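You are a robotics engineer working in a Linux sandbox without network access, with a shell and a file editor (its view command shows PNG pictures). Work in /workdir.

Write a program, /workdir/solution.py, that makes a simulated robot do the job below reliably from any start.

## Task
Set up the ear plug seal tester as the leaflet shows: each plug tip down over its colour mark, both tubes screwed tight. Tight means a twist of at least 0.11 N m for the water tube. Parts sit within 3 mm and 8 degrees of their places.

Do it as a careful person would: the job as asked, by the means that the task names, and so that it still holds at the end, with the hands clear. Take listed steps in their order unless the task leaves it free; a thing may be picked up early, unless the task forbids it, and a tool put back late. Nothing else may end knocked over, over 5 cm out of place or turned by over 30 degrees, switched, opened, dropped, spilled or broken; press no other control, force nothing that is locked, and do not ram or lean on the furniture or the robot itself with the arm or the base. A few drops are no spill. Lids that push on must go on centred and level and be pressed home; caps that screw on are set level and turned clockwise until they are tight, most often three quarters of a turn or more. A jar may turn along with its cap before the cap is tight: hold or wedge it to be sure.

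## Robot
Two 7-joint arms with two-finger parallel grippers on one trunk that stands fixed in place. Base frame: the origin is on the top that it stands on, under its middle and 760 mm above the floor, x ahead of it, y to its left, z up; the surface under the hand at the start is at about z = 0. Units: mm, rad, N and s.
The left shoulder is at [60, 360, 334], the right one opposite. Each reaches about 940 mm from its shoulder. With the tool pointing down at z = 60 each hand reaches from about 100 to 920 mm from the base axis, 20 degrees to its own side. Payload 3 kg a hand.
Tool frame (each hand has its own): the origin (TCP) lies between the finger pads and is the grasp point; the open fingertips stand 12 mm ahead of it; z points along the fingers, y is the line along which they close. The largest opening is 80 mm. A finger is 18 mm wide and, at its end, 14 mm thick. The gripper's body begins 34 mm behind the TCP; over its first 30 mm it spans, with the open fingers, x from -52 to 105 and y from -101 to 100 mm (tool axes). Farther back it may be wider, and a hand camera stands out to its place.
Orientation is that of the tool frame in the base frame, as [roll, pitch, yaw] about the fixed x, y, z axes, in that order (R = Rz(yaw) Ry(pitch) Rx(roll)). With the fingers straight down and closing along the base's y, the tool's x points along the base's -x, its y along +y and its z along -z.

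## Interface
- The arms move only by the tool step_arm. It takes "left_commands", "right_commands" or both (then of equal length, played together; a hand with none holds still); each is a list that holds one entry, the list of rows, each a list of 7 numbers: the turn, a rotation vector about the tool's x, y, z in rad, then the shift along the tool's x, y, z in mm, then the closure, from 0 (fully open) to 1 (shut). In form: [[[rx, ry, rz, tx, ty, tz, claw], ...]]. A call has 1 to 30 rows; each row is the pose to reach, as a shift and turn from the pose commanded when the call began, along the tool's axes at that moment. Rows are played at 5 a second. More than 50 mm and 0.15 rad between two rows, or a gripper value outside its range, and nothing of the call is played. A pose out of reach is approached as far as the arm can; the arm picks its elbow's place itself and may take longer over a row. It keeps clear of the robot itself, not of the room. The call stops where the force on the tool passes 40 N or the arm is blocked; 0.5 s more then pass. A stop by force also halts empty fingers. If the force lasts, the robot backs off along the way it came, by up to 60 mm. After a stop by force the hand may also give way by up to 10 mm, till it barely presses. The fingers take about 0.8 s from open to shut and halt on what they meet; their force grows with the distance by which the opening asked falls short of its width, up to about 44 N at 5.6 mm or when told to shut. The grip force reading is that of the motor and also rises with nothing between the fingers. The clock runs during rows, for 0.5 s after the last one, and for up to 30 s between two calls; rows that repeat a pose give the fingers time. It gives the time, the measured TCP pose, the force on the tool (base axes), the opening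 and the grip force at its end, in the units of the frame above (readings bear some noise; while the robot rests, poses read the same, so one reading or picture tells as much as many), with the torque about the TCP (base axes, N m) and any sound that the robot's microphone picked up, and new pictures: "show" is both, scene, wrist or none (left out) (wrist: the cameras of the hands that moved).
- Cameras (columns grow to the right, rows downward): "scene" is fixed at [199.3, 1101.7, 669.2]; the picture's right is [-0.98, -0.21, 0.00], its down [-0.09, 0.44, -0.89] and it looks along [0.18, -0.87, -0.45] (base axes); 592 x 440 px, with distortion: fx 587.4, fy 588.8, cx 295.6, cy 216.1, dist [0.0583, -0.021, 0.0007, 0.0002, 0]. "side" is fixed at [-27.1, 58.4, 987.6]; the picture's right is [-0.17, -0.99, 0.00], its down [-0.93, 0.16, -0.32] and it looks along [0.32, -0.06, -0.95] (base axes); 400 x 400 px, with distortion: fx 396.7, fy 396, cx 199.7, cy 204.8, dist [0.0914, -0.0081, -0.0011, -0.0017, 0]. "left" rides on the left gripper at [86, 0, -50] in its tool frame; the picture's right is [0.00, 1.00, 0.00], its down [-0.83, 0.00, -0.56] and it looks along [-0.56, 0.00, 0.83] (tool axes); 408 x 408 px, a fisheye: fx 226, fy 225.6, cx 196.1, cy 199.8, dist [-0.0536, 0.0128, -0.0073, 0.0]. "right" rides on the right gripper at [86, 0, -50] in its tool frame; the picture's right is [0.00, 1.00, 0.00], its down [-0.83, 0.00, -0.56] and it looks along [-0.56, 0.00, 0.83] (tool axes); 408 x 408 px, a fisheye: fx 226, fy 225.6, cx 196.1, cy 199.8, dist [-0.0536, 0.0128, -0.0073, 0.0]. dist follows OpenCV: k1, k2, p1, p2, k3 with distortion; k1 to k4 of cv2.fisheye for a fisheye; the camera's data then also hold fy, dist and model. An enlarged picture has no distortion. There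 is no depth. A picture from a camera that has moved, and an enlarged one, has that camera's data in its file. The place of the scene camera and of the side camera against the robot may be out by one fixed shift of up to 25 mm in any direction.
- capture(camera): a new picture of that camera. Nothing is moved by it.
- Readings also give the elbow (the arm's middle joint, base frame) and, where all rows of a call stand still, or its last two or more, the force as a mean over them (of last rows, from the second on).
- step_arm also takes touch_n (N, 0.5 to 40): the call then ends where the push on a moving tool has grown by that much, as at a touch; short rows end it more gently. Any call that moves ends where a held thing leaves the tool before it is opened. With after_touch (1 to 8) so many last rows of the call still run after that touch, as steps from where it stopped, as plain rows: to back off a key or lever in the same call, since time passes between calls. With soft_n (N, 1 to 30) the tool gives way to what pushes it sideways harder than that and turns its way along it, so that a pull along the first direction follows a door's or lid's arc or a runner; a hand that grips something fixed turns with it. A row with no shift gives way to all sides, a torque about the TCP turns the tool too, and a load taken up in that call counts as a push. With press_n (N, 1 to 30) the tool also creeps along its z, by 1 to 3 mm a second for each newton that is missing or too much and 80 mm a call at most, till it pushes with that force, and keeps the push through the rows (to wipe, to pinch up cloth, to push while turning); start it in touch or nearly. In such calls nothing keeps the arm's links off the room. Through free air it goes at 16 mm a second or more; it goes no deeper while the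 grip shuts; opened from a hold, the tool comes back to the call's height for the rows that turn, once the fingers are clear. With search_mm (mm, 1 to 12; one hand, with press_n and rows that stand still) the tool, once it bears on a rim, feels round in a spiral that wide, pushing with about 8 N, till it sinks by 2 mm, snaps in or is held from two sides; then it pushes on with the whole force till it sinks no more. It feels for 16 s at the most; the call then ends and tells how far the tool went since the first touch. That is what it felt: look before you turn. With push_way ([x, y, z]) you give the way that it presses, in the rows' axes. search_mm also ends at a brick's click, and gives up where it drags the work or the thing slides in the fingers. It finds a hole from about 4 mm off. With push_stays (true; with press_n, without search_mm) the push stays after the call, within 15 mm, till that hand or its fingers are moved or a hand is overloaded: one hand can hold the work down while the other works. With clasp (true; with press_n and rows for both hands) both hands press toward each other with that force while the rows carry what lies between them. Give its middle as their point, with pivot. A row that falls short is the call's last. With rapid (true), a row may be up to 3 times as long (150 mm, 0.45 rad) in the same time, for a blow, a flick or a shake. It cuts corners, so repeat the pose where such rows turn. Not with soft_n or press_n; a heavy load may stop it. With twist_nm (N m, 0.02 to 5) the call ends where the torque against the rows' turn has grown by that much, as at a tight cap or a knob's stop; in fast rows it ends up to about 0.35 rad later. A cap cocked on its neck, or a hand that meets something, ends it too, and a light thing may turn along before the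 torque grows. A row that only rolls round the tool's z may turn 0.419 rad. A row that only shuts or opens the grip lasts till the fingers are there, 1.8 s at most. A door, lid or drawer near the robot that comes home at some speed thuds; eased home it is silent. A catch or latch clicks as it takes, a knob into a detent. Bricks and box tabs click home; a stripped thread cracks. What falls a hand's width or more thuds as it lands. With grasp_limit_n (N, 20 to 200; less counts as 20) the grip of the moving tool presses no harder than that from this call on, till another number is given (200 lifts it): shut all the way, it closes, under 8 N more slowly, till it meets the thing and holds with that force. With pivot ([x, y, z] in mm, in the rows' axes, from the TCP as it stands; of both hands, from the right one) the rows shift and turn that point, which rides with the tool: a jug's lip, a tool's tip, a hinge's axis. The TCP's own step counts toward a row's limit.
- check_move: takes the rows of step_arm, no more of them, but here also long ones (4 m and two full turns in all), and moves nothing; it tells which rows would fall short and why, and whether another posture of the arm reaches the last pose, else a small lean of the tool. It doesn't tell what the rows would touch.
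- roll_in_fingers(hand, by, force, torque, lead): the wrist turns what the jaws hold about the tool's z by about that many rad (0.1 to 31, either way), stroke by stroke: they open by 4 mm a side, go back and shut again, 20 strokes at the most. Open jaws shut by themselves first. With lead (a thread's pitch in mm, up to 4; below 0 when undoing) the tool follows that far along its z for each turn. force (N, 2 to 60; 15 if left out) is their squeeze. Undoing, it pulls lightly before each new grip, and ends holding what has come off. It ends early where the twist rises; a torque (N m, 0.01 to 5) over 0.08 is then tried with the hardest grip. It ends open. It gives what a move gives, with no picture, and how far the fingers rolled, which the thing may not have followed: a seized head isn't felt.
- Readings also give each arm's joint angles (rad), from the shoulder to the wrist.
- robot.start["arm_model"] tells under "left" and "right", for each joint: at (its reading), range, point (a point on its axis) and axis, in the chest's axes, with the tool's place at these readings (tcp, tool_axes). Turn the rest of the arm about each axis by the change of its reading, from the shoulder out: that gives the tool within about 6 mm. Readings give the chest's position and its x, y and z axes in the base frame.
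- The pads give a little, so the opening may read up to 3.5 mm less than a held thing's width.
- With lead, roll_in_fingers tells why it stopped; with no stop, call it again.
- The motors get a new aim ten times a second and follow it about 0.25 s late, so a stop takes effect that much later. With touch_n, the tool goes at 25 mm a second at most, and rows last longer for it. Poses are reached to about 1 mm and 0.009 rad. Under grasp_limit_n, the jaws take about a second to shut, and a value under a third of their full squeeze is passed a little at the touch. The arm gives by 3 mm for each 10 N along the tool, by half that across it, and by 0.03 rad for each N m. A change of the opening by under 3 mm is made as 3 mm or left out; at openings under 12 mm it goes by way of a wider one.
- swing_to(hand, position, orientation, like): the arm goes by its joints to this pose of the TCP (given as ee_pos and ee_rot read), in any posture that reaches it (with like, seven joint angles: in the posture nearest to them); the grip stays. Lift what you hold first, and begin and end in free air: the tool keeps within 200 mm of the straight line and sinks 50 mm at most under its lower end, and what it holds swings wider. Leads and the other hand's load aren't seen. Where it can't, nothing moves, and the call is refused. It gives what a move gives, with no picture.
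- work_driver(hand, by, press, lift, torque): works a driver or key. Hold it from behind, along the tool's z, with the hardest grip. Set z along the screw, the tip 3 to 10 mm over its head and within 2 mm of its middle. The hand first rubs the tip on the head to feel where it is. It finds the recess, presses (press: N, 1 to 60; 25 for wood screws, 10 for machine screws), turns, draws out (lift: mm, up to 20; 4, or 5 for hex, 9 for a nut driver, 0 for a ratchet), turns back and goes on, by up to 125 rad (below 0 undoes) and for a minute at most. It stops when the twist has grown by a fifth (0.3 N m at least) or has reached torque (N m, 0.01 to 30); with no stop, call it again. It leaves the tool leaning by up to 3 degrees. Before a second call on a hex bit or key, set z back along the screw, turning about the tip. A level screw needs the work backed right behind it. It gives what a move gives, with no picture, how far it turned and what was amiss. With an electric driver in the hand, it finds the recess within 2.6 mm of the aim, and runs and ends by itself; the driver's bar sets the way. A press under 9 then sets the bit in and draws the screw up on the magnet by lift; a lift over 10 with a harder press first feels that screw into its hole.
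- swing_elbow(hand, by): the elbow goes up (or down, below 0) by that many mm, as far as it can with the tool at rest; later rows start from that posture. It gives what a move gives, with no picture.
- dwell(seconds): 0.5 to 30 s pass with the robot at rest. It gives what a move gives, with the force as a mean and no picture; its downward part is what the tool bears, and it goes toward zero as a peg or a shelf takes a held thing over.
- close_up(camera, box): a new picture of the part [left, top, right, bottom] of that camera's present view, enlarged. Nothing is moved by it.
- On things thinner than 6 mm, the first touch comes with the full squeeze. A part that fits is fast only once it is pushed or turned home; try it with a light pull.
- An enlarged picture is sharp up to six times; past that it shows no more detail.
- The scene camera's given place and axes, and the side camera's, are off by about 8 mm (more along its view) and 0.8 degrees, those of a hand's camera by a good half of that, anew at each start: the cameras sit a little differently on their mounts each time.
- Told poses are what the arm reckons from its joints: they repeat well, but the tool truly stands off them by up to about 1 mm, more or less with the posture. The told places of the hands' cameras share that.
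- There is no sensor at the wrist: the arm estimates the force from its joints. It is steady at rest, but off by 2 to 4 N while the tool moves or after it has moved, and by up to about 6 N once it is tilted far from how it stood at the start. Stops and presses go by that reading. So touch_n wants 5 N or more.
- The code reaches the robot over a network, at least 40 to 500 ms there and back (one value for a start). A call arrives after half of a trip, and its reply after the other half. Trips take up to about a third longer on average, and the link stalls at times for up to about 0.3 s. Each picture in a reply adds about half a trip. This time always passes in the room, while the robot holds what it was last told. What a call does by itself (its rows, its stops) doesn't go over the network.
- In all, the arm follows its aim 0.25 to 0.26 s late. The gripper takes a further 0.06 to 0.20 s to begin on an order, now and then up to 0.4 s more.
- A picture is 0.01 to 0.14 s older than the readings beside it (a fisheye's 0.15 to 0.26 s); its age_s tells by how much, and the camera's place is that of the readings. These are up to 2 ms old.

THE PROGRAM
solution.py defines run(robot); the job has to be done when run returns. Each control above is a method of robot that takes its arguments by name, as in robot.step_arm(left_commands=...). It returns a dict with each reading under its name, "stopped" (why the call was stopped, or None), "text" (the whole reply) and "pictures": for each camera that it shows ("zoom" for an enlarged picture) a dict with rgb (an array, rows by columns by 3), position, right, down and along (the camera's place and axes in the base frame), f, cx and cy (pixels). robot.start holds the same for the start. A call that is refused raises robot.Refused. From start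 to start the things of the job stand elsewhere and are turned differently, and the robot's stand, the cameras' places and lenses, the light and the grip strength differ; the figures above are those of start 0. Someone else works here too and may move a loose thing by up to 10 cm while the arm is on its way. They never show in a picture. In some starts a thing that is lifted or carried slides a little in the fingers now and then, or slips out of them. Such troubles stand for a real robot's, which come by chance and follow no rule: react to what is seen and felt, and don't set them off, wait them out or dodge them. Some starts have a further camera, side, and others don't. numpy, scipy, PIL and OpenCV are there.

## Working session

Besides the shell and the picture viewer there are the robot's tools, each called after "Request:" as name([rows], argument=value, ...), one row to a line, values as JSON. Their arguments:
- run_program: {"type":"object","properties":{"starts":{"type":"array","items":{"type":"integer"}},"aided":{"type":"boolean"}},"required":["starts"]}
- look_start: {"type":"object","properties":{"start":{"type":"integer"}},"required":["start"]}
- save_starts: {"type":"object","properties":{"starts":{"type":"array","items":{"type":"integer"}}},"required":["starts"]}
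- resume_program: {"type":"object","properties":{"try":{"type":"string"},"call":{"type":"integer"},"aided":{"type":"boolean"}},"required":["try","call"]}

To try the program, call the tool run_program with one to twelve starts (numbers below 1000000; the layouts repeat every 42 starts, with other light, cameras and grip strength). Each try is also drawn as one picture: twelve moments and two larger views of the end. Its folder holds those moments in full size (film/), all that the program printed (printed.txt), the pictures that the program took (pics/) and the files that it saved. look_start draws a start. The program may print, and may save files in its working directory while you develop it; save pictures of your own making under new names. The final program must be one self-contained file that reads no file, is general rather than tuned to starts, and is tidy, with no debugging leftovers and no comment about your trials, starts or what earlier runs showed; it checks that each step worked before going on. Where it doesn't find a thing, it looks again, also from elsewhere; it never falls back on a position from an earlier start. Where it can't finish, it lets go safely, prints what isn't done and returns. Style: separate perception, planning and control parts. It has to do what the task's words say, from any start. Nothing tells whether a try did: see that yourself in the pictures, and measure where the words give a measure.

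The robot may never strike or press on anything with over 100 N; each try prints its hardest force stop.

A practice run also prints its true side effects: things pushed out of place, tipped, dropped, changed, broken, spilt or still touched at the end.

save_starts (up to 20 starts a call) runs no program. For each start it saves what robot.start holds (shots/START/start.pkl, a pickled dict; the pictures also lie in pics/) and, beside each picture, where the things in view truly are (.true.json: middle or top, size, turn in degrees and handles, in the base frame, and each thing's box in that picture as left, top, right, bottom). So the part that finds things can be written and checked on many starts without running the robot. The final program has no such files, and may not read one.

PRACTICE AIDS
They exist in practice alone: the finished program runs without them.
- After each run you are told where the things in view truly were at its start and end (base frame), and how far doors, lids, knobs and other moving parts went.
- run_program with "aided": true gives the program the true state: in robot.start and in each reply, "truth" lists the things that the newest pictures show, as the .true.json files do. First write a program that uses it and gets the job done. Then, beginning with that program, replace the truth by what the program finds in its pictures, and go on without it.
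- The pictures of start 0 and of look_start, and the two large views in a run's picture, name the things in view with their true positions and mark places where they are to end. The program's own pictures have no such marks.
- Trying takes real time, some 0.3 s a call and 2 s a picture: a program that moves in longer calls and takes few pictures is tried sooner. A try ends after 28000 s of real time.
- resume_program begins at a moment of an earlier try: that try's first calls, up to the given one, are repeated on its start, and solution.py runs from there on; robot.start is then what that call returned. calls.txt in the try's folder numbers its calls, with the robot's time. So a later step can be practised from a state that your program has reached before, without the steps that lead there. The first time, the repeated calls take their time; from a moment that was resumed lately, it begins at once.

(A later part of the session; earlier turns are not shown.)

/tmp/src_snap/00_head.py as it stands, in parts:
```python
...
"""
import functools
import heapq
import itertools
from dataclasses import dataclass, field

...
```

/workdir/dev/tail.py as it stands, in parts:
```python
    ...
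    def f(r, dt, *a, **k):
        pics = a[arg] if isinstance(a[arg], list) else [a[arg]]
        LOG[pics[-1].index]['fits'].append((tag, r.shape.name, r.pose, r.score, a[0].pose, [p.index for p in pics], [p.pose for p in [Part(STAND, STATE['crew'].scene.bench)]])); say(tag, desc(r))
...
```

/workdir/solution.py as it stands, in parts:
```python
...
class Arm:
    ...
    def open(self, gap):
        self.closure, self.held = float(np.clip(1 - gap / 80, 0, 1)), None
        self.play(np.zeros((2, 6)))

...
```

```bash
cd /workdir/dev && cat src/70_job.py
```

```text
class Crew:
    """Moves the two arms about the scene, one at a time, while the other rests out of the way."""

    def __init__(self, robot):
        link = Link(robot)
        self.arms = [Arm(link, "left"), Arm(link, "right")]
        self.scene = Scene(shift([*BENCH_MIDDLE, BOARD_LEVEL]))

    def other(self, arm):
        return self.arms[arm is self.arms[0]]

    def space(self, arm, other_joints, solids):
        other = self.other(arm)
        hand = [solid.moved(other.chain.tool(other_joints)) for solid in other.body()]
        return Space(solids + arm.chain.pedestal() + other.chain.pedestal() + other.chain.solids(other_joints) + hand)

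    def router(self, arm):
        return Router(arm.chain, self.space(arm, self.other(arm).joints, self.scene.solids() + [CLUTTER]), arm.body())

    def clear(self, arm):
        """Lifts the hand, and what it holds, straight up out of the clutter."""
        top = raised(arm.pose, arm.body(), 0)
        if top[2, 3] > arm.pose[2, 3] + 4:
            arm.move(top)

    def withdraw(self, arm):
        """Frees a hand that may be among things, and takes it up out of the clutter."""
        if arm.closure == 1:
            arm.open(arm.gap + 12)
        if arm.pose[2, 3] < 180:
            arm.move(arm.pose @ shift(-45 * Z), pace=8)
        self.clear(arm)

    def swing(self, arm, goal, pose=None):
        """Swings to a posture along a clear route, and finds another route where the robot refuses a leg."""
        self.clear(arm)
        barred = []
        while len(barred) < 4 and (route := self.router(arm).route(arm.joints, goal, barred)) is not None:
            for index, leg in enumerate(zip(route, route[1:]), 2):
                try:
                    if not arm.swing(leg[1], pose if index == len(route) else None):
                        raise Setback("the arm was stopped on its way")
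                except Refusal:
                    barred.append(np.array(leg))
                    break
            else:
                return
        raise Setback("the arm found no clear way")

    def park(self, arm):
        if norm(spot(arm.pose) - spot(arm.chain.tool(arm.rest))) > 20:
            self.swing(arm, arm.rest)

    def travel(self, arm, pose, like):
        """Brings the tool to rest at a pose over the clutter, in a posture like the one given."""
        self.park(self.other(arm))
        goal = arm.chain.follow(like, pose)
        if goal is None:
            raise Setback("the arm does not reach")
        self.swing(arm, goal, pose)
        arm.move(pose)

    def view(self, arm, target, distance, yaw, tilt, aside):
        """Points an arm's camera at a target, from as near the given side as it can; returns whether it could."""
        self.park(self.other(arm))
        router = self.router(arm)
        for change in (0, 0.25, -0.25, 0.5, -0.5):
            pose = viewpoint(target, distance, yaw + change, tilt, aside)
            posture, strain = router.posture(pose, arm.joints) or (None, np.inf)
            if strain < 4 and router.space.clearance(router.body, pose[None])[0] > 15:
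                self.travel(arm, pose, posture)
                return True
        return False


BENCH_MIDDLE = (280.0, 20.0)
STATIONS = [(20, 215, 0.0), (150, 150, -1.5), (-20, 40, -2.8), (170, 330, 1.2), (-40, -200, -1.5)]


class Scout:
    """Takes the hand cameras to where they can see, and keeps the scene up to date."""

    def __init__(self, crew):
        self.crew, self.refuted = crew, []

    def stations(self, arms):
        """Visits places from which a camera looks straight down; yields the arm and the point under it."""
        for (x, y, yaw), arm in itertools.product(STATIONS, arms):
            below = spot(self.crew.scene.bench, [x, y * arm.sign, -BOARD_LEVEL])
            if self.crew.view(arm, below, 380, yaw * arm.sign, 0.598, 0):
                yield arm, below

    def find_stand(self, arm):
        """A picture of the stand and its pose in it."""
        for _ in self.stations([arm]):
            for offset in (0 * X, 140 * Y, -140 * Y, 120 * X):
                point = spot(self.crew.scene.stand) + offset
                picture = arm.look_round(point + 30 * Z, 135)
                stand = seek(STAND, shift(point) @ resting_poses(STAND), [picture], 90)
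                if stand.score > 0.45 and Match(STAND, stand.pose, picture, 1).share > 0.8:
                    return picture, stand.pose
        raise Setback("the stand is nowhere to be seen")

    def calibrate(self, arm):
        """Measures the camera's mount from several views of the stand; returns the colours of the stand's marks."""
        sightings = [self.find_stand(arm)]
        for yaw, tilt in ((0, 0.1), (-1.3, 0.5), (-2.6, 0.35)):
            stand = Part(STAND, levelled(sightings[0][1], BOARD_LEVEL))
            if self.crew.view(arm, stand.middle, 230, yaw * arm.sign, tilt, 0.12):
                picture = arm.look_at(stand, 4)
                sightings.append((picture, seek(STAND, stand.pose[None], [picture], 15).pose))
        correction, pose = calibrate(sightings, BOARD_LEVEL)
        ratings = [rating(STAND, p.pose @ inverse(correction) @ inverse(p.pose) @ pose, p) for p, _ in sightings]
        if len(ratings) < 3 or min(ratings) < 0.4:
            raise Setback("the views of the stand do not agree")
        arm.mount, self.crew.scene = arm.mount @ correction, Scene(pose)
        return mark_colours(*sightings[1])

    def confirm(self, arm, guess, blinds):
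        """The part that an enlarged picture shows at a guess, rated lower if it is half hidden or was wrong before."""
        picture = arm.look_at(guess, 10, blinds)
        part = locate(guess, [picture], self.crew.scene, 8)
        wrong = sum(p.shape is part.shape and norm(p.middle - part.middle) < 15 for p in self.refuted)
        part.score *= 0.8 ** wrong * ramp(Match(part.shape, part.pose, picture, 1).share, 0.4, 0.9)
        return part

    def survey(self, shapes):
        """Looks the bench over, from more and more places, till it is sure of a part for each of the shapes."""
        scene = self.crew.scene
        scene.loose, doubtful, missing = [], [], list(shapes)
        for arm, below in self.stations(sorted(self.crew.arms, key=lambda arm: arm.pose[2, 3])):
            blinds = scene.room + [solid for part in scene.tester()[1:] + scene.loose for solid in part.solids()]
            tiles = [arm.look_round(below + [x, y, 0], 120, blinds) for x in (-165, 0, 165) for y in (-165, 0, 165)]
            for shape in (DECK, TUBE, CANAL, *PLUGS.values(), CUP):
                for guess in candidates(shape, tiles, scene)[:4] if shape in missing else []:
                    if shape not in missing or guess.score < 0.2:
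                        break
                    part = self.confirm(arm, guess, blinds)
                    (scene.loose if part.score > SURE else doubtful).append(part)
                    if part.score > SURE:
                        missing.remove(shape)
                        for hiding in [blinds] + [tile.blinds for tile in tiles]:
                            hiding += part.solids()
            if not missing:
                return
        for part in sorted(doubtful, key=lambda part: -part.score):
            if part.shape in missing and part.score > LIKELY and all(norm(part.middle - p.middle) > 20 for p in scene.loose):
                missing.remove(part.shape)
                scene.loose.append(part)

    def look_again(self, arm, part, earlier):
        """A loose part, measured anew from where the hand is, and the pictures taken of it so far."""
        scene = self.crew.scene
        pictures = earlier + [arm.look_at(part, 10, blinds_of(scene.tester() + scene.loose))]
        found = locate(part, pictures, scene, 12)
        if found.score < LIKELY:
            self.refuted.append(part)
            raise Setback(f"the {part.shape.name} is no longer where it was")
        return found, pictures

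    def look_in_hand(self, arm):
        part = arm.load()
        found = locate_held(part, arm.look_at(part, 7, blinds_of(self.crew.scene.tester())), arm.pose)
        if found.score < LIKELY:
            raise Setback(f"the {part.shape.name} sits in the fingers in an unknown way")
        arm.held = Part(part.shape, inverse(arm.pose) @ found.pose)

    def look_at_tester(self, arm, reach=8.0):
        """Measures where the tester is, by its deck once that is on; returns whether it was seen."""
        scene = self.crew.scene
        mark = [part for part in scene.tester() if not part.shape.is_round][-1]
        over = [part for part in scene.tester() if part.middle[2] > mark.middle[2]]
        blinds = blinds_of(over + ([arm.load()] if arm.held else []))
        poses = turn(Z, np.arange(-reach, reach + 1, 4) / 90, mark.middle) @ mark.pose
        found = seek(mark.shape, poses, [arm.look_at(mark, reach / 2, blinds)], reach, doubt=LEVEL)
        if found.score > SURE:
            scene.stand = levelled(found.pose @ inverse(mark.pose) @ scene.stand, BOARD_LEVEL)
        return found.score > SURE

    def look_at_seat(self, arm, seat):
        """The part that is seen at a seat."""
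        scene = self.crew.scene
        return locate_seated(scene.seated(seat), arm.look_at(scene.seated(seat), 9, blinds_of(scene.tester())))

    def inspect(self, seat):
        """Finds the tester again, from high up if it has been moved, and returns the part seen at a seat."""
        scene = self.crew.scene
        arm = min(self.crew.arms, key=lambda arm: arm.pose[2, 3])
        for _ in itertools.chain([None], (self.look_at_tester(arm, 120) for _ in self.stations([arm]))):
            if self.crew.view(arm, scene.seated(seat).middle, 220, 0, 0.1, 0) and self.look_at_tester(arm):
                return self.look_at_seat(arm, seat)
        raise Setback("the tester is nowhere to be seen")


def blinds_of(parts):
    return [solid.moved(part.pose) for part in parts for solid in part.shape.opaque]


def is_entered(part, seat, goal):
    """Whether a part stands in the opening of its seat, though perhaps not far in."""
    offset = spot(part.pose) - spot(goal)
    return norm(offset[:2]) < 3 and offset[2] < seat.depth and angle_between(part.axis, Z) < 0.15


def is_home(part, goal):
    offset = part.middle - spot(goal, part.shape.middle)
    return part.score > LIKELY and norm(offset) < 2.6 and angle_between(part.axis, goal[:3, 2]) < 0.11


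class Fitter:
    """Takes the parts one by one and fits them to the tester."""

    def __init__(self, robot):
        self.crew = Crew(robot)
        self.scout, self.shunned, self.trying = Scout(self.crew), [], None
        self.seats = leaflet_steps(PLUGS)

    @property
    def scene(self):
        return self.crew.scene

    def open_seats(self):
        return [seat for seat in self.seats if seat not in self.scene.filled]

    def plan(self, parts, seat, arms):
        """The arm, the part and the plan that bring a part nearer to a seat most easily."""
        best, tasks = None, []
        for part, arm in itertools.product(parts, arms):
            space = self.crew.space(arm, self.crew.other(arm).rest, self.scene.solids(but=part))
            planner = Planner(part, arm.chain, arm.joints, space, self.shunned)
            tasks += [(price, goals, arm, planner) for price, goals in goal_tiers(part, seat, self.scene)]
        for price, goals, arm, planner in sorted(tasks, key=lambda task: task[0]):
            if plan := planner.plan(goals, price, best[2].cost if best else 25):
                best = arm, planner.part, plan
        if not best:
            raise Setback(f"no {seat.shape.name} was found within reach")
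        return best

    def feel_to(self, arm, pose):
        """Goes to a pose that should be in free air, ready to stop at a touch."""
        if not arm.move(pose, pace=5, touch_n=7):
            raise Setback("the hand touched something on its way")
        if norm(spot(arm.pose) - spot(pose)) > 3:
            raise Setback("the arm fell short")

    def close_in(self, arm, part, seat, plan):
        """Brings the open fingers round a part, measuring it and planning anew on the way."""
        for _ in range(4):
            self.trying = plan.pick.pose
            self.crew.clear(arm)
            arm.open(plan.pick.opening)
            self.crew.travel(arm, raised(plan.pick.near, arm.body(), 45), plan.pick.joints)
            seen, pictures = self.scout.look_again(arm, part, [])
            self.feel_to(arm, shift(seen.middle - part.middle) @ plan.pick.near)
            part, _ = self.scout.look_again(arm, seen, pictures)
            plan = self.plan([part], seat, [arm])[2]
            if is_close(arm.pose, plan.pick.near, 20, 0.3):
                arm.open(plan.pick.opening)
                arm.move(plan.pick.near)
                self.feel_to(arm, plan.pick.pose)
                return plan
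        raise Setback(f"the {part.shape.name} does not keep still")

    def take(self, arm, shape, plan):
        if not arm.shut(plan.grip.width, 200 if shape in (DECK, TUBE) else 30):
            raise Setback(f"the fingers missed the {shape.name}")
        arm.hold(Part(shape, plan.pick.pose @ inverse(plan.grip.pose)))

    def carry(self, arm, plan, height):
        """Brings the held part to a height over its goal, and returns that goal as it is seen from there."""
        self.trying, is_deck = plan.place.pose, arm.held.shape is DECK
        offset = inverse(self.scene.stand) @ plan.goal
        arm.rise(12, pace=6)
        top = raised(shift(height * Z) @ plan.place.pose, arm.body(), 25)
        self.crew.travel(arm, top @ shift(70 * is_deck * Y), plan.place.joints)
        if plan.on_tester and not self.scout.look_at_tester(arm):
            raise Setback("the tester is not where it was")
        hover = shift(height * Z) @ self.aim(arm, self.scene.stand @ offset)
        arm.move(shift(max((top - hover)[2, 3], 5) * Z) @ hover)
        self.feel_to(arm, hover)
        if plan.on_tester and not is_deck:
            self.scout.look_at_tester(arm)
        return self.scene.stand @ offset

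    def aim(self, arm, goal):
        """The tool pose that puts the part at its goal, by how it is seen to sit in the fingers now."""
        self.scout.look_in_hand(arm)
        end = over_goal(goal, arm.held, arm.pose)
        if Space(self.scene.solids()).clearance(hand_solids(arm.gap), end[None])[0] < -2:
            raise Setback(f"the {arm.held.shape.name} has shifted too far in the fingers")
        return end

    def lower(self, arm, goal, height):
        """Lines the held part up at a height over its goal and lowers it till it touches."""
        end = self.aim(arm, goal)
        arm.move(shift(height * Z) @ end)
        arm.move(shift(-2 * Z) @ end, pace=2, touch_n=6)

    def press_in(self, arm, seat, goal, **options):
        """Presses the held part down till it sinks no more; returns how far over its goal it stays."""
        for _ in range(4):
            before = arm.pose
            loaded = arm.press(seat.force, **options)
            short = (loaded @ arm.held.pose - goal)[2, 3]
            if short < seat.thread + 1 or (before - loaded)[2, 3] < 1.5:
                break
        return short

    def insert(self, arm, seat, goal):
        """Lowers the held part into its seat, and feels for the opening if it keeps missing it."""
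        for search in ({}, {}, {"search_mm": 3}, {"search_mm": 5}):
            self.lower(arm, goal, seat.depth + 3)
            short = self.press_in(arm, seat, goal, **search)
            if short < seat.thread + 2.3 or seat.shape is CANAL and short < seat.depth - 4:
                return
            arm.rise(seat.depth + 6 - short, pace=5)
        raise Setback(f"the {seat.shape.name} does not go into its place")

    def screw_tight(self, arm, goal):
        """Turns a water tube down its thread, stroke by stroke, till the twist tells that it is tight."""
        low, high = arm.chain.limits[6] + [0.15, -0.2]
        bottom = (goal @ inverse(arm.held.pose))[2, 3]
        screw = np.array([0, 0, 1, 0, 0, THREAD_PITCH / (2 * np.pi)])
        for _ in range(8):
            arm.open(44)
            back = low - arm.joints[6]
            for _ in range(2):
                arm.play(np.outer(np.arange(1, 9) / 16, [0, 0, back, 0, 0, 0]))
            upright = swing(arm.pose[:3, 2], -Z, spot(arm.pose)) @ arm.pose
            arm.move(shift((spot(goal) - spot(upright)) * (X + Y)) @ upright)
            if not arm.shut(34, 200):
                raise Setback("the water tube is not on its neck")
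            free = arm.play(np.outer(np.linspace(0, high - arm.joints[6], 21)[1:], screw), twist_nm=TIGHT)
            if not free and high - arm.joints[6] > 0.3:
                if not arm.play(np.outer(np.linspace(0, 0.3, 13)[1:], screw), twist_nm=TIGHT) and arm.pose[2, 3] < bottom + 2:
                    return
        raise Setback("the water tube does not get tight")

    def let_go(self, arm, approach):
        arm.open(approach.opening)
        arm.move(arm.pose @ shift(-approach.back * Z), pace=8)

    def put_back(self, arm, pick):
        self.crew.travel(arm, raised(pick.pose, arm.body(), 45), pick.joints)
        if arm.move(shift(20 * Z) @ pick.pose, pace=5, touch_n=6):
            arm.move(shift(-3 * Z) @ pick.pose, pace=2, touch_n=6)
        self.let_go(arm, pick)

    def stage(self, arm, seat, plan):
        depth = seat.depth * plan.on_tester
        goal = self.carry(arm, plan, depth + 10)
        self.lower(arm, goal, depth + 5)
        self.let_go(arm, plan.place)
        self.scene.loose.append(Part(seat.shape, goal))

    def install(self, arm, seat, plan):
        goal = plan.goal
        if seat.shape not in (CANAL, TUBE) or not is_entered(arm.load(), seat, goal):
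            goal = self.carry(arm, plan, seat.depth + 10)
            self.insert(arm, seat, goal)
        else:
            self.press_in(arm, seat, goal)
        if seat.thread:
            self.screw_tight(arm, goal)
        self.let_go(arm, plan.place)
        self.scout.look_at_tester(arm)
        if not is_home(self.scout.look_at_seat(arm, seat), self.scene.seated(seat).pose):
            raise Setback(f"the {seat.shape.name} does not sit right")
        self.scene.filled.append(seat)

    def transfer(self, seat):
        """Moves one part: onto its seat if it can be gripped for that, else to where it can."""
        arm, part, plan = self.plan([p for p in self.scene.loose if p.shape is seat.shape], seat, self.crew.arms)
        self.scene.loose.remove(part)
        plan = self.close_in(arm, part, seat, plan)
        self.take(arm, seat.shape, plan)
        try:
            (self.install if plan.final else self.stage)(arm, seat, plan)
        finally:
            if arm.held:
                self.put_back(arm, plan.pick)

    def take_stock(self):
        """Frees the hands, then finds the tester and the parts that are still to be fitted."""
        for arm in self.crew.arms:
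            self.crew.withdraw(arm)
        fresh = [arm for arm in self.crew.arms if arm.mount is MOUNT]
        for arm in fresh:
            self.seats = leaflet_steps(self.scout.calibrate(arm))
        seats = self.open_seats()
        at_seat = [] if fresh else [part for part in [self.scout.inspect(seats[0])] if part.score > SURE]
        self.scout.survey([seat.shape for seat in seats[len(at_seat):]])
        self.scene.loose += at_seat

    def work(self):
        """Fills the seats in their order, and takes stock anew after each setback."""
        for arm in self.crew.arms:
            arm.rise(max(0, 380 - arm.pose[2, 3]), pace=40)
        known, tries = False, collections.Counter()
        while self.open_seats() and tries[len(self.scene.filled)] < MOST_TRIES:
            tries[len(self.scene.filled)] += 1
            try:
                self.trying = None
                if not known:
                    self.take_stock()
                known = True
                self.transfer(self.open_seats()[0])
            except Setback as setback:
                print(f"Setback: {setback}.")
                known = False
                self.shunned += [] if self.trying is None else [self.trying]

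    def finish(self):
        for arm in sorted(self.crew.arms, key=lambda arm: arm.pose[2, 3]):
            try:
                self.crew.withdraw(arm)
                self.crew.park(arm)
            except Setback as setback:
                print(f"The {arm.side} arm is not at rest: {setback}.")
        undone = ", ".join(seat.shape.name for seat in self.open_seats())
        print(f"Not fitted: {undone}." if undone else "The tester is set up.")


TIGHT, MOST_TRIES = 0.17, 4


def run(robot):
    fitter = Fitter(robot)
    try:
        fitter.work()
    finally:
        fitter.finish()
```

```bash
cd /workdir/dev && sed -i 's/^import functools$/import collections\nimport functools/; s/from dataclasses import dataclass, field/from dataclasses import dataclass/' src/00_head.py && cat > lint.py <<'E'
import sys, symtable, builtins, ast
src = open(sys.argv[1]).read()
top = symtable.symtable(src, 'x', 'exec')
defined = {s.get_name() for s in top.get_symbols() if s.is_assigned() or s.is_imported() or s.is_namespace()} | set(dir(builtins))
used = set()
def walk(t):
    for s in t.get_symbols():
        if s.is_referenced() and (s.is_global() or t is top):
            used.add(s.get_name())
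            if s.get_name() not in defined: print('UNDEFINED', s.get_name(), 'in', t.get_name())
        if t is not top and t.get_type() == 'function' and s.is_assigned() and not s.is_referenced() and not s.is_parameter() and s.get_name() != '_':
            if not any(s.get_name() in [x.get_name() for x in c.get_symbols()] for c in t.get_children()): print('unused local', s.get_name(), 'in', t.get_name())
    for c in t.get_children(): walk(c)
walk(top)
tree = ast.parse(src)
attrs = {n.attr for n in ast.walk(tree) if isinstance(n, ast.Attribute) and isinstance(n.ctx, ast.Load)}
if len(sys.argv) > 2:
    print('unused globals', sorted(defined - used - set(dir(builtins))))
    print('unused methods', [f.name for c in ast.walk(tree) if isinstance(c, ast.ClassDef) for f in c.body if isinstance(f, ast.FunctionDef) and f.name not in attrs and not f.name.startswith('__')])
    for i, l in enumerate(src.split('\n'), 1):
        if len(l) > 120: print('long', i, len(l))
E
cat > mkdev.sh <<'E'
cat /workdir/dev/src/*.py /workdir/dev/tail.py > /workdir/solution.py; python /workdir/dev/lint.py /workdir/solution.py
E
sh mkdev.sh; python --version; ls /workdir /workdir/runs 2>/dev/null | head -60
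```

```text
unused local ring in surface_points
unused local slope in wall
unused local base in refine
unused local reach in fit
unused local reach in calibrate
unused local back in poses_of
unused local stand in poses_of
unused local uv in candidates
unused local leans in locate_seated
unused local name in genexpr
unused local shoulder in __init__
unused local upper in __init__
unused local flange in __init__
unused local forearm in __init__
unused local links in balls
unused local skews in plan
unused local below in survey
unused local hiding in survey
Python 3.13.15
/workdir:
__pycache__
dev
pics
runs
shots
solution.py
start0
tmp

/workdir/runs:
004_start3
005_start17
006_start1
007_start1
008_start1
009_start1
010_start1
011_start0
011_start2
011_start33
011_start9
012_start42
012_start44
012_start50
012_start51
012_start53
012_start71
012_start75
012_start78
012_start79
012_start82
013_start1
013_start43
014_start43
014_start46
014_start47
014_start75
```

```bash
cd /workdir/dev && python - <<'E'
s=open('lint.py').read()
i=s.index("        if t is not top and"); j=s.index("    for c in t.get_children(): walk")
open('lint.py','w').write(s[:i]+s[j:])
E
sh mkdev.sh
```

```text
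(no output)
```

Request:
run_program(starts=[43,46], aided=true)

```text
start 43: the program ran to its end; ended at 629 s after 522 calls; force stops 0; side effects: none; picture: runs/015_start43/film.png
truly, at the start (base frame, mm): tester deck middle [381.0, 230.0, 27.0], turned -90.0 degrees; drip cup middle [302.0, 329.0, 29.0], turned -4.0 degrees; model ear canal middle [499.0, -135.0, 15.0], turned 57.0 degrees; test ear plug middle [200.0, -217.0, 15.0], turned 132.0 degrees; drip cup middle [240.0, 287.0, 29.0], turned 158.0 degrees; model ear canal middle [394.0, -249.0, 24.0], turned 60.0 degrees; test ear plug middle [377.0, -342.0, 24.0], turned -10.0 degrees; water tube middle [332.0, -146.0, 46.0], turned 6.0 degrees; water tube middle [308.0, -297.0, 46.0], turned 110.0 degrees; tester leaflet middle [560.0, 135.0, 133.0], turned -90.0 degrees; laptop power plug middle [463.0, -468.0, 78.0], turned -154.0 degrees; camera cable middle [414.0, -531.0, 132.0]; slash key middle [502.0, -505.0, 78.0], slid to -0.0 (shut 0.0, open 1.0); usb plug middle [540.0, -426.0, 47.0], turned -154.0 degrees; laptop power button middle [470.0, -524.0, 91.0], slid to -0.0 (shut 0.0, open 1.0); enter key middle [521.0, -502.0, 71.0], slid to -0.0 (shut 0.0, open 1.0)
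truly, at the end (base frame, mm): tester deck middle [297.0, 0.0, 77.0], turned -90.0 degrees; drip cup middle [297.0, -35.0, 38.0], turned 129.0 degrees; model ear canal middle [500.0, -136.0, 15.0], turned 70.0 degrees; test ear plug middle [200.0, -217.0, 15.0], turned 132.0 degrees; drip cup middle [281.0, 126.0, 29.0], turned 64.0 degrees; model ear canal middle [297.0, 34.0, 82.0], turned 60.0 degrees; test ear plug middle [377.0, -342.0, 24.0], turned -10.0 degrees; water tube middle [332.0, -146.0, 46.0], turned 6.0 degrees; water tube middle [308.0, -297.0, 46.0], turned 110.0 degrees; camera swivel arm middle [306.0, -585.0, 383.0], turned to -0.0 degrees (shut -90.0, open 90.0); camera head middle [303.0, -596.0, 386.0], turned to -0.0 degrees (shut -45.0, open 45.0); pocket camera middle [300.0, -601.0, 334.0], turned -112.0 degrees; mobile phone middle [253.0, -655.0, 324.0], turned -112.0 degrees; table tripod middle [301.0, -578.0, 182.0], turned -90.0 degrees
truly, parts that move: slash key slides from 0 (shut) to 1 (open) mm: -0 at the start, -0 to -0 on the way, -0 at the end; laptop power button slides from 0 (shut) to 1 (open) mm: -0 at the start, -0 to -0 on the way, -0 at the end; enter key slides from 0 (shut) to 1 (open) mm: -0 at the start, -0 to -0 on the way, -0 at the end; camera swivel arm turns from -90 (shut) to 90 (open) degrees: -0 at the start, -0 to -0 on the way, -0 at the end; camera head turns from -45 (shut) to 45 (open) degrees: -0 at the start, -0 to -0 on the way, -0 at the end; ear plug case lid turns from 0 (shut) to 170 (open) degrees: 26 at the start, 26 to 26 on the way, 26 at the end; right mouse button slides from 0 (shut) to 1 (open) mm: -0 at the start, -0 to -0 on the way, -0 at the end; mouse wheel turns from 0 (shut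) to 360 (open) degrees: -0 at the start, -0 to -0 on the way, -0 at the end
Setback: the drip cup slipped out of the fingers.
Setback: the drip cup slipped out of the fingers.
Setback: the ear canal has shifted too far in the fingers.
Setback: the ear canal has shifted too far in the fingers.
Setback: the ear canal has shifted too far in the fingers.
Setback: the ear canal has shifted too far in the fingers.
Setback: the ear canal has shifted too far in the fingers.
Not fitted: ear canal, yellow plug, black plug, water tube, water tube.
t 629 wall 1583 pics 248

start 46: the program ran to its end; ended at 956 s after 603 calls; force stops 1, the hardest at 40 N; side effects: none; picture: runs/015_start46/film.png
truly, at the start (base frame, mm): tester deck middle [196.0, 122.0, 17.0], turned -93.0 degrees; drip cup middle [302.0, 238.0, 29.0], turned 0.0 degrees; model ear canal middle [493.0, -155.0, 15.0], turned 33.0 degrees; test ear plug middle [365.0, -240.0, 24.0], turned 73.0 degrees; drip cup middle [319.0, 297.0, 29.0], turned -115.0 degrees; model ear canal middle [295.0, -280.0, 24.0], turned 143.0 degrees; test ear plug middle [297.0, -355.0, 15.0], turned 39.0 degrees; water tube middle [420.0, -146.0, 46.0], turned 90.0 degrees; water tube middle [358.0, -339.0, 46.0], turned -37.0 degrees; tester leaflet middle [560.0, 135.0, 133.0], turned -90.0 degrees; camera cable middle [414.0, -531.0, 132.0]; laptop power plug middle [463.0, -468.0, 78.0], turned -154.0 degrees; camera swivel arm middle [306.0, -585.0, 383.0], turned to -0.0 degrees (shut -90.0, open 90.0); pocket camera middle [300.0, -601.0, 334.0], turned -112.0 degrees; laptop power button middle [470.0, -524.0, 91.0], slid to -0.0 (shut 0.0, open 1.0); camera head middle [303.0, -595.0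, 386.0], turned to -0.0 degrees (shut -45.0, open 45.0)
truly, at the end (base frame, mm): tester deck middle [298.0, 0.0, 77.0], turned 90.0 degrees; drip cup middle [298.0, -34.0, 38.0], turned -61.0 degrees; model ear canal middle [473.0, -94.0, 12.0], turned 156.0 degrees; test ear plug middle [365.0, -240.0, 24.0], turned 73.0 degrees; drip cup middle [297.0, 34.0, 38.0], turned 5.0 degrees; model ear canal middle [298.0, 35.0, 82.0], turned 99.0 degrees; test ear plug middle [297.0, -355.0, 15.0], turned 39.0 degrees; water tube middle [373.0, -168.0, 46.0], turned 93.0 degrees; water tube middle [358.0, -339.0, 46.0], turned -37.0 degrees; camera swivel arm middle [306.0, -585.0, 383.0], turned to -0.0 degrees (shut -90.0, open 90.0); camera head middle [303.0, -595.0, 386.0], turned to -0.0 degrees (shut -45.0, open 45.0); pocket camera middle [300.0, -601.0, 334.0], turned -112.0 degrees; mobile phone middle [253.0, -654.0, 324.0], turned -112.0 degrees; table tripod middle [301.0, -577.0, 182.0], turned -90.0 degrees
truly, parts that move: camera swivel arm turns from -90 (shut) to 90 (open) degrees: -0 at the start, -0 to -0 on the way, -0 at the end; laptop power button slides from 0 (shut) to 1 (open) mm: -0 at the start, -0 to -0 on the way, -0 at the end; camera head turns from -45 (shut) to 45 (open) degrees: -0 at the start, -0 to -0 on the way, -0 at the end; slash key slides from 0 (shut) to 1 (open) mm: -0 at the start, -0 to -0 on the way, -0 at the end; right mouse button slides from 0 (shut) to 1 (open) mm: -0 at the start, -0 to -0 on the way, -0 at the end; mouse wheel turns from 0 (shut) to 360 (open) degrees: -0 at the start, -0 to -0 on the way, -0 at the end; left mouse button slides from 0 (shut) to 1 (open) mm: -0 at the start, -0 to -0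 on the way, -0 at the end; ear plug case lid turns from 0 (shut) to 170 (open) degrees: 26 at the start, 26 to 26 on the way, 26 at the end
Setback: the deck sits in the fingers in an unknown way.
Setback: the ear canal has shifted too far in the fingers.
Setback: the ear canal has shifted too far in the fingers.
Setback: the ear canal slipped out of the fingers.
Setback: no ear canal was found within reach.
Setback: the arm found no clear way.
Setback: the arm found no clear way.
Setback: no ear canal was found within reach.
Not fitted: ear canal, yellow plug, black plug, water tube, water tube.
t 956 wall 2118 pics 327
```

```bash
cd /workdir/runs/015_start43; wc log.txt; cut -c1-230 log.txt | head -150
```

```text
  201  3817 18160 log.txt
15 17 cal left ('yellow', 'black') [297.2  -0.2   9. ]
28 34 cal right ('yellow', 'black') [297.    0.2   9. ]
40 38 loc water tube [ 308.2 -296.9   45.9] t0 r0.62 | err [ 0.2  0.1 -0.1] t0 #17
41 38 loc water tube [ 332.2 -145.8   45.9] t0 r0.53 | err [ 0.2  0.2 -0.1] t0 #18
42 38 loc ear canal [ 499.4 -134.4   15. ] t0 r0.75 | err [ 0.4  0.6 -0. ] t0 #19
43 38 loc ear canal [ 394.1 -248.9   24. ] t0 r0.73 | err [ 0.1  0.1 -0. ] t0 #20
44 38 loc yellow plug [ 200.1 -216.9   15. ] t0 r0.58 | err [0.1 0.1 0. ] t0 #21
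45 38 loc black plug [ 377.2 -341.7   24. ] t0 r0.60 | err [ 0.2  0.3 -0. ] t0 #22
46 38 loc drip cup [298.5  18.6  46.6] t159 r0.27 | err [  58.5 -268.4   17.6] t0 #23
47 38 loc drip cup [300.3 -50.6  46.8] t34 r0.35 | err [  60.3 -337.6   17.8] t0 #24
48 38 loc drip cup [ 496.3 -131.1   23.4] t25 r0.19 | err [ 256.3 -418.1   -5.6] t0 #25
61 55 loc deck [381.5 229.4  26.8] t2 r0.68 | err [ 0.5 -0.6 -0.2] t0 #35
62 55 loc drip cup [240.7 286.8  28.9] t0 r0.49 | err [ 0.7 -0.2 -0.1] t0 #36
63 55 loc drip cup [374.8 294.   29.5] t106 r0.33 | err [ 72.8 -35.    0.5] t0 #37
64 55 loc drip cup [302.7 328.7  28.9] t0 r0.43 | err [ 0.7 -0.3 -0.1] t0 #38
64 55 SURVEY 9/9 cpu 16
64 55 PLAN right drip cup final lean -0 [ 0.  0. 34.] open 54 cost 0.4/1.1 cpu 6
69 75 loc drip cup [302.2 329.3  28.9] t0 r0.61 | err [ 0.2  0.3 -0.1] t0 #39
71 79 loc drip cup [302.2 329.6  28.8] t0 r0.52 | err [ 0.2  0.6 -0.2] t0 #40
71 79 PLAN right drip cup final lean -0 [ 0.  0. 34.] open 54 cost -1.0/-0.3 cpu 0
75 85    step_ r {'grasp_limit_n': 30} [302.8, 330.4, 43.4] [-1.4, -0.7, -0.1] [0.12, 0.1, 0.13] 35.5 q7 -0.27 []
78 91    swing r {} [316.9, 231.4, 140.9] [-0.1, -1.2, 0.1] [0.34, -0.08, 0.17] 0.0 q7 -1.40 ['stopped (right hand): the held thing left the tool; the commanded pose is now the measured one']
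78 91 SETBACK the drip cup slipped out of the fingers
83 99 tester stand [297.1  -0.4  46.9] t0 r0.68 | err [ 3.1 -0.4 -0.1] t0 #41 yaw -0.0
84 99 seat drip cup [291.1  32.2  46.7] t7 r0.30 | err [ -28.9 -204.8   17.7] t0 #42
96 104 loc water tube [ 308.  -297.    45.9] t0 r0.61 | err [-0.  -0.  -0.1] t0 #52
97 104 loc water tube [ 332.1 -146.    45.9] t0 r0.52 | err [ 0.1 -0.  -0.1] t0 #53
98 104 loc ear canal [ 393.9 -249.2   24. ] t0 r0.72 | err [-0.1 -0.2 -0. ] t0 #54
99 104 loc ear canal [ 192.1 -273.9   12.5] t72 r0.24 | err [-201.9  -24.9  -11.5] t0 #55
100 104 loc ear canal [ 345.7 -363.    12.1] t70 r0.25 | err [ -48.3 -114.   -11.9] t0 #56
101 104 loc yellow plug [ 199.9 -217.    15. ] t0 r0.59 | err [-0.1  0.   0. ] t0 #57
102 104 loc black plug [ 376.8 -341.9   24. ] t0 r0.59 | err [-0.2  0.1 -0. ] t0 #58
103 104 loc drip cup [298.2  18.8  45.4] t158 r0.24 | err [ -21.8 -218.2   16.4] t0 #59
104 104 loc drip cup [299.1 -48.4  43.1] t34 r0.35 | err [ -20.9 -285.4   14.1] t0 #60
117 120 loc deck [381.5 229.9  27.2] t2 r0.68 | err [ 0.5 -0.1  0.2] t0 #70
118 120 loc ear canal [191.7 -38.9  11.8] t73 r0.25 | err [-202.3  210.1  -12.2] t0 #71
119 120 loc ear canal [348.4 363.4  12. ] t70 r0.24 | err [-150.6  498.4   -3. ] t0 #72
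120 120 loc ear canal [191.6 -26.6  11.3] t73 r0.26 | err [-202.4  222.4  -12.7] t0 #73
121 120 loc drip cup [240.7 287.3  28.9] t0 r0.51 | err [ 0.7  0.3 -0.1] t0 #74
122 120 loc drip cup [374.6 294.1  29.5] t74 r0.33 | err [54.6 57.1  0.5] t0 #75
123 120 loc drip cup [320.8 237.3  29. ] t0 r0.42 | err [ 0.8  0.3 -0. ] t0 #76
136 134 loc ear canal [ 498.9 -134.3   15. ] t0 r0.71 | err [-0.1  0.7 -0. ] t0 #86
136 134 SURVEY 9/9 cpu 19
136 134 PLAN right drip cup final lean -0 [ 0.  0. 34.] open 54 cost 0.3/1.2 cpu 4
140 146 loc drip cup [319.2 237.4  28.8] t0 r0.55 | err [-0.8  0.4 -0.2] t0 #87
142 150 loc drip cup [318.9 237.5  28.5] t0 r0.50 | err [-1.1  0.5 -0.5] t0 #88
142 150 PLAN right drip cup final lean -0 [ 0.  0. 34.] open 54 cost -1.0/-0.1 cpu 0
146 156    step_ r {'grasp_limit_n': 30} [319.4, 237.3, 42.1] [-0.3, 0.1, -0.4] [0.23, -0.13, 0.04] 35.3 q7 -1.90 []
152 168 tester stand [296.4  -0.2  47. ] t0 r0.71 | err [ 2.4 -0.2  0. ] t0 #89 yaw -0.0
153 168 held drip cup [297.   32.9 118.3] t2 r0.49 | err [ 0.  -1.1 -0.7] t0 #90
156 173 tester stand [296.4  -0.3  47. ] t0 r0.65 | err [ 2.4 -0.3  0. ] t0 #91 yaw 0.0
157 173 held drip cup [296.4  33.8  52.6] t0 r0.50 | err [ 0.4 -1.2 -0.4] t2 #92
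159 176    step_ r {'touch_n': 6} [296.3, 35.2, 53.8] [-1.0, -1.1, 0.3] [0.17, -0.09, -0.15] 35.3 q7 1.80 ['stopped in row 5 (right hand): the force on the tool changed by as much as was asked; the commanded pose now l']
160 178    step_ r {'press_n': 6} [296.8, 34.9, 51.4] [-1.9, -3.8, 5.9] [0.25, 0.07, -0.05] 35.3 q7 1.80 []
164 183 tester stand [296.4  -0.4  47. ] t0 r0.68 | err [ 2.4 -0.4 -0. ] t0 #93 yaw 0.0
165 183 seat drip cup [297.   32.9  37. ] t1 r0.55 | err [ 0.  -1.1 -1. ] t0 #94
165 183 PLAN right drip cup final lean -0 [ 0.  0. 34.] open 54 cost 1.1/1.7 cpu 3
171 198 loc drip cup [239.7 286.4  28.6] t0 r0.65 | err [-0.3 -0.6 -0.4] t0 #95
173 201 loc drip cup [239.6 286.3  28.6] t0 r0.60 | err [-0.4 -0.7 -0.4] t0 #96
173 201 PLAN right drip cup final lean -0 [ 0.  0. 34.] open 54 cost -0.7/-0.2 cpu 0
177 208    step_ r {'grasp_limit_n': 30} [239.5, 286.5, 43.0] [1.2, -0.6, 1.1] [0.43, 0.02, -0.04] 35.3 q7 -3.35 []
180 214    swing r {} [278.1, 134.8, 171.6] [0.0, 0.7, -0.8] [0.02, 0.26, -0.08] 0.0 q7 -2.30 ['heard: thud', 'stopped (right hand): the held thing left the tool; the commanded pose is now the measured one']
180 214 SETBACK the drip cup slipped out of the fingers
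185 223 tester stand [297.2  -0.4  47.1] t0 r0.65 | err [ 3.2 -0.4  0.1] t0 #97 yaw 0.0
186 223 seat drip cup [296.4 -34.4  39.9] t0 r0.27 | err [ -0.6 -68.4   1.9] t0 #98
198 227 loc water tube [ 308.2 -297.    45.9] t0 r0.62 | err [ 0.2  0.  -0.1] t0 #108
199 227 loc water tube [ 332.3 -146.    45.9] t0 r0.54 | err [ 0.3 -0.  -0.1] t0 #109
200 227 loc ear canal [ 394.1 -249.    24. ] t0 r0.70 | err [ 0.1 -0.  -0. ] t0 #110
201 227 loc ear canal [ 192.2 -295.6   12.3] t73 r0.24 | err [-201.8  -46.6  -11.7] t0 #111
202 227 loc ear canal [ 354.  -362.4   12. ] t74 r0.22 | err [ -40.  -113.4  -12. ] t0 #112
203 227 loc yellow plug [ 200.2 -217.    15. ] t0 r0.59 | err [ 0.2 -0.   0. ] t0 #113
204 227 loc black plug [ 377.1 -341.8   24. ] t0 r0.61 | err [ 0.1  0.2 -0. ] t0 #114
205 227 loc drip cup [ 460.6 -317.9   16.5] t98 r0.32 | err [ 163.6 -351.9  -21.5] t0 #115
206 227 loc drip cup [297.3  33.   39.6] t0 r0.61 | err [ 0.3 -1.   1.6] t0 #116
219 243 loc deck [381.6 229.5  27.2] t2 r0.68 | err [ 0.6 -0.5  0.2] t0 #126
220 243 loc ear canal [191.9 -25.3  12.3] t73 r0.25 | err [-202.1  223.7  -11.7] t0 #127
221 243 loc ear canal [192.    5.8  12.2] t73 r0.25 | err [-202.   254.8  -11.8] t0 #128
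222 243 loc ear canal [320.2 362.7  12.2] t70 r0.24 | err [-178.8  497.7   -2.8] t0 #129
235 255 loc ear canal [ 498.8 -134.5   15. ] t0 r0.71 | err [-0.2  0.5 -0. ] t0 #139
235 255 SURVEY 8/8 cpu 17
235 255 PLAN right drip cup final lean -0 [ 0.  0. 39.] open 54 cost 0.7/1.3 cpu 0
239 263 loc drip cup [297.1  34.6  37.7] t0 r0.73 | err [ 0.1  0.6 -0.3] t0 #140
241 266 loc drip cup [297.2  34.7  37.8] t0 r0.61 | err [ 0.2  0.7 -0.2] t0 #141
241 266 PLAN right drip cup final lean -0 [ 0.  0. 39.] open 54 cost -0.1/0.4 cpu 0
245 272    step_ r {'grasp_limit_n': 30} [297.0, 34.4, 57.0] [-0.4, 0.2, -0.6] [0.16, 0.05, 0.05] 35.0 q7 -0.58 []
250 278 tester stand [297.3   0.1  47.1] t0 r0.72 | err [3.3 0.1 0.1] t0 #142 yaw 0.1
251 278 held drip cup [298.3 -33.9 117.2] t2 r0.47 | err [ 1.3  1.1 -0.8] t0 #143
254 284 tester stand [297.5  -0.   47. ] t0 r0.69 | err [ 3.5 -0.  -0. ] t0 #144 yaw 0.0
255 284 held drip cup [297.  -34.3  51.4] t0 r0.54 | err [ 1.   0.7 -0.6] t2 #145
257 287    step_ r {'touch_n': 6} [296.9, -34.8, 57.2] [0.2, -0.4, 4.9] [0.22, 0.0, 0.09] 35.0 q7 -0.21 []
258 289    step_ r {'press_n': 6} [297.1, -34.6, 57.0] [0.4, -0.6, 5.0] [0.24, 0.0, 0.08] 35.0 q7 -0.21 []
262 294 tester stand [297.3   0.   47. ] t0 r0.64 | err [ 3.3  0.  -0. ] t0 #146 yaw 0.1
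263 294 seat drip cup [297.7 -33.7  37.3] t2 r0.56 | err [ 0.7  1.3 -0.7] t0 #147
263 294 PLAN right deck final lean -0 [ 0.   0.  13.4] open 66 cost 0.2/0.4 cpu 0
268 301 loc deck [381.3 230.1  26.3] t0 r0.77 | err [ 0.3  0.1 -0.7] t0 #148
270 304 loc deck [381.4 230.1  26.1] t0 r0.69 | err [ 0.4  0.1 -0.9] t0 #149
270 304 PLAN right deck final lean -0 [ 0.   0.  13.4] open 66 cost -1.0/-0.8 cpu 0
274 311    step_ r {'grasp_limit_n': 200} [381.5, 230.1, 29.9] [-0.3, -1.6, -0.1] [0.44, 0.0, 0.08] 47.7 q7 -0.50 []
279 318 tester stand [296.9   0.1  46.9] t0 r0.59 | err [ 2.9  0.1 -0.1] t0 #150 yaw 0.2
280 318 held deck [227.6  -0.1 129.6] t0 r0.52 | err [ 0.6 -0.1 -0.4] t1 #151
283 322 held deck [297.    0.2 105.3] t0 r0.49 | err [ 0.   0.2 -0.7] t0 #152
285 327    step_ r {'touch_n': 6} [296.8, 0.3, 79.7] [-0.1, -1.6, 3.1] [0.32, 0.04, -0.05] 47.7 q7 -0.55 []
286 329    step_ r {'press_n': 12} [296.9, 0.3, 79.7] [-2.0, -4.9, 11.4] [0.48, 0.11, -0.02] 47.7 q7 -0.56 []
290 334 tester stand [297.2   1.3  47. ] t0 r0.27 | err [ 3.2  1.3 -0. ] t0 #153 yaw 0.2
291 334 seat deck [297.4   0.5  76.2] t0 r0.64 | err [ 0.4  0.5 -0.8] t0 #154
291 334 PLAN right ear canal final lean -0 [ 0.  0. 29.] open 44 cost 0.4/0.4 cpu 1
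295 340 loc ear canal [ 394.2 -249.2   23.9] t0 r0.80 | err [ 0.2 -0.2 -0.1] t0 #155
297 343 loc ear canal [ 394.2 -249.2   23.8] t0 r0.81 | err [ 0.2 -0.2 -0.2] t0 #156
297 343 PLAN right ear canal final lean -0 [ 0.  0. 29.] open 44 cost -0.6/0.3 cpu 0
301 349    step_ r {'grasp_limit_n': 30} [394.2, -248.1, 38.2] [0.3, -1.2, 0.5] [0.2, 0.06, -0.01] 24.5 q7 -0.20 []
306 356 tester deck [297.2   0.3  76.8] t0 r0.57 | err [ 0.2  0.3 -0.2] t0 #157 yaw 0.3
307 356 held ear canal [297.7  32.5 137.2] t3 r0.56 | err [0.7 0.5 0.2] t1 #158
307 356 SETBACK the ear canal has shifted too far in the fingers
310 363    step_ r {'touch_n': 6} [394.0, -248.7, 57.5] [-0.8, -1.1, -0.6] [0.18, 0.12, -0.06] 24.5 q7 -0.11 []
311 366    step_ r {'touch_n': 6} [394.4, -249.1, 38.0] [-1.3, 0.5, -0.1] [0.03, -0.07, 0.05] 24.3 q7 -0.25 ['stopped in row 13 (right hand): the force on the tool changed by as much as was asked; the commanded pose now ']
317 375 tester deck [296.9   0.4  76.8] t0 r0.63 | err [-0.1  0.4 -0.2] t0 #159 yaw 0.3
318 375 seat ear canal [291.6  34.6  89.7] t22 r0.00 | err [-207.4  169.6   74.7] t0 #160
330 379 loc water tube [ 308.1 -296.8   45.9] t0 r0.62 | err [ 0.1  0.2 -0.1] t0 #170
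331 379 loc water tube [ 332.1 -146.    45.9] t0 r0.52 | err [ 0.1  0.  -0.1] t0 #171
332 379 loc ear canal [ 394.  -248.8   24. ] t0 r0.72 | err [-0.   0.2 -0. ] t0 #172
333 379 loc ear canal [ 499.4 -134.6   15. ] t0 r0.69 | err [ 0.4  0.4 -0. ] t0 #173
334 379 loc yellow plug [ 200.2 -216.8   15. ] t0 r0.58 | err [0.2 0.2 0. ] t0 #174
335 379 loc black plug [ 377.  -341.7   24. ] t0 r0.60 | err [-0.   0.3 -0. ] t0 #175
335 379 SURVEY 6/6 cpu 5
335 379 PLAN left ear canal final lean -0 [ 0.  0. 29.] open 44 cost 0.4/1.4 cpu 1
340 394 loc ear canal [ 394.  -248.9   24. ] t0 r0.76 | err [-0.   0.1  0. ] t0 #176
342 397 loc ear canal [ 393.9 -248.9   24.2] t0 r0.72 | err [-0.1  0.1  0.2] t0 #177
342 397 PLAN left ear canal final lean -0 [ 0.  0. 29.] open 44 cost -1.0/-0.0 cpu 0
346 403    step_ l {'grasp_limit_n': 30} [394.0, -248.5, 38.0] [0.5, -0.4, 1.7] [0.11, 0.01, -0.02] 24.5 q7 -0.72 []
351 410 tester deck [297.1   0.8  76.9] t0 r0.58 | err [ 0.1  0.8 -0.1] t0 #178 yaw 0.1
352 410 held ear canal [296.8  34.2 136.8] t1 r0.68 | err [-0.2  0.2 -0.2] t0 #179
355 413 tester deck [297.3   1.   76.9] t0 r0.27 | err [ 0.3  1.  -0.1] t0 #180 yaw 0.1
356 413 held ear canal [297.4  34.9 111.3] t2 r0.58 | err [ 0.4 -0.1 -0.7] t0 #181
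358 418    step_ l {'touch_n': 6} [297.5, 35.3, 99.5] [-1.3, 0.2, 2.2] [0.0, -0.3, -0.13] 24.5 q7 -1.03 ['stopped in row 13 (left hand): the force on the tool changed by as much as was asked; the commanded pose now l']
359 420    step_ l {'press_n': 28} [297.7, 35.2, 99.1] [-5.5, 5.7, 28.9] [0.16, -0.25, -0.13] 24.5 q7 -1.02 []
363 425 tester deck [297.1   0.2  76.8] t0 r0.02 | err [ 0.1  0.2 -0.2] t0 #182 yaw 0.1
364 425 seat ear canal [297.4  34.2  81.9] t0 r0.72 | err [ 0.4  0.2 -0.1] t0 #183
364 425 PLAN right ear canal final lean -0 [ 0.  0. 29.] open 44 cost 1.0/1.8 cpu 0
369 434 loc ear canal [ 499.2 -134.5   15. ] t0 r0.76 | err [0.2 0.5 0. ] t0 #184
371 437 loc ear canal [ 499.3 -134.6   15.3] t0 r0.72 | err [0.3 0.4 0.3] t0 #185
371 437 PLAN right ear canal final lean -0 [ 0.  0. 29.] open 44 cost -0.4/0.5 cpu 0
375 443    step_ r {'grasp_limit_n': 30} [499.1, -135.3, 29.3] [-1.6, 0.0, 0.3] [0.29, -0.06, 0.17] 24.9 q7 -0.27 []
380 449 tester deck [297.5  -0.6  76.9] t0 r0.58 | err [ 0.5 -0.6 -0.1] t0 #186 yaw 0.3
381 449 held ear canal [298.4 -32.9 136.5] t2 r0.55 | err [ 1.4  0.1 -0.5] t1 #187
381 449 SETBACK the ear canal has shifted too far in the fingers
384 458    step_ r {'touch_n': 6} [499.1, -134.9, 49.6] [-0.1, -0.9, -1.1] [0.23, 0.0, 0.13] 24.9 q7 -0.29 []
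385 461    step_ r {'touch_n': 6} [499.3, -135.0, 29.3] [0.1, 0.0, 0.6] [0.04, -0.05, 0.19] 24.9 q7 -0.28 ['stopped in row 12 (right hand): the force on the tool changed by as much as was asked; the commanded pose now ']
392 471 tester deck [296.8  -0.3  76.9] t0 r0.66 | err [-0.2 -0.3 -0.1] t0 #188 yaw 0.1
393 471 seat ear canal [291.6 -34.9  83.9] t4 r0.00 | err [ -5.4 -68.9   1.9] t0 #189
405 475 loc water tube [ 307.8 -296.8   45.9] t0 r0.61 | err [-0.2  0.2 -0.1] t0 #199
```

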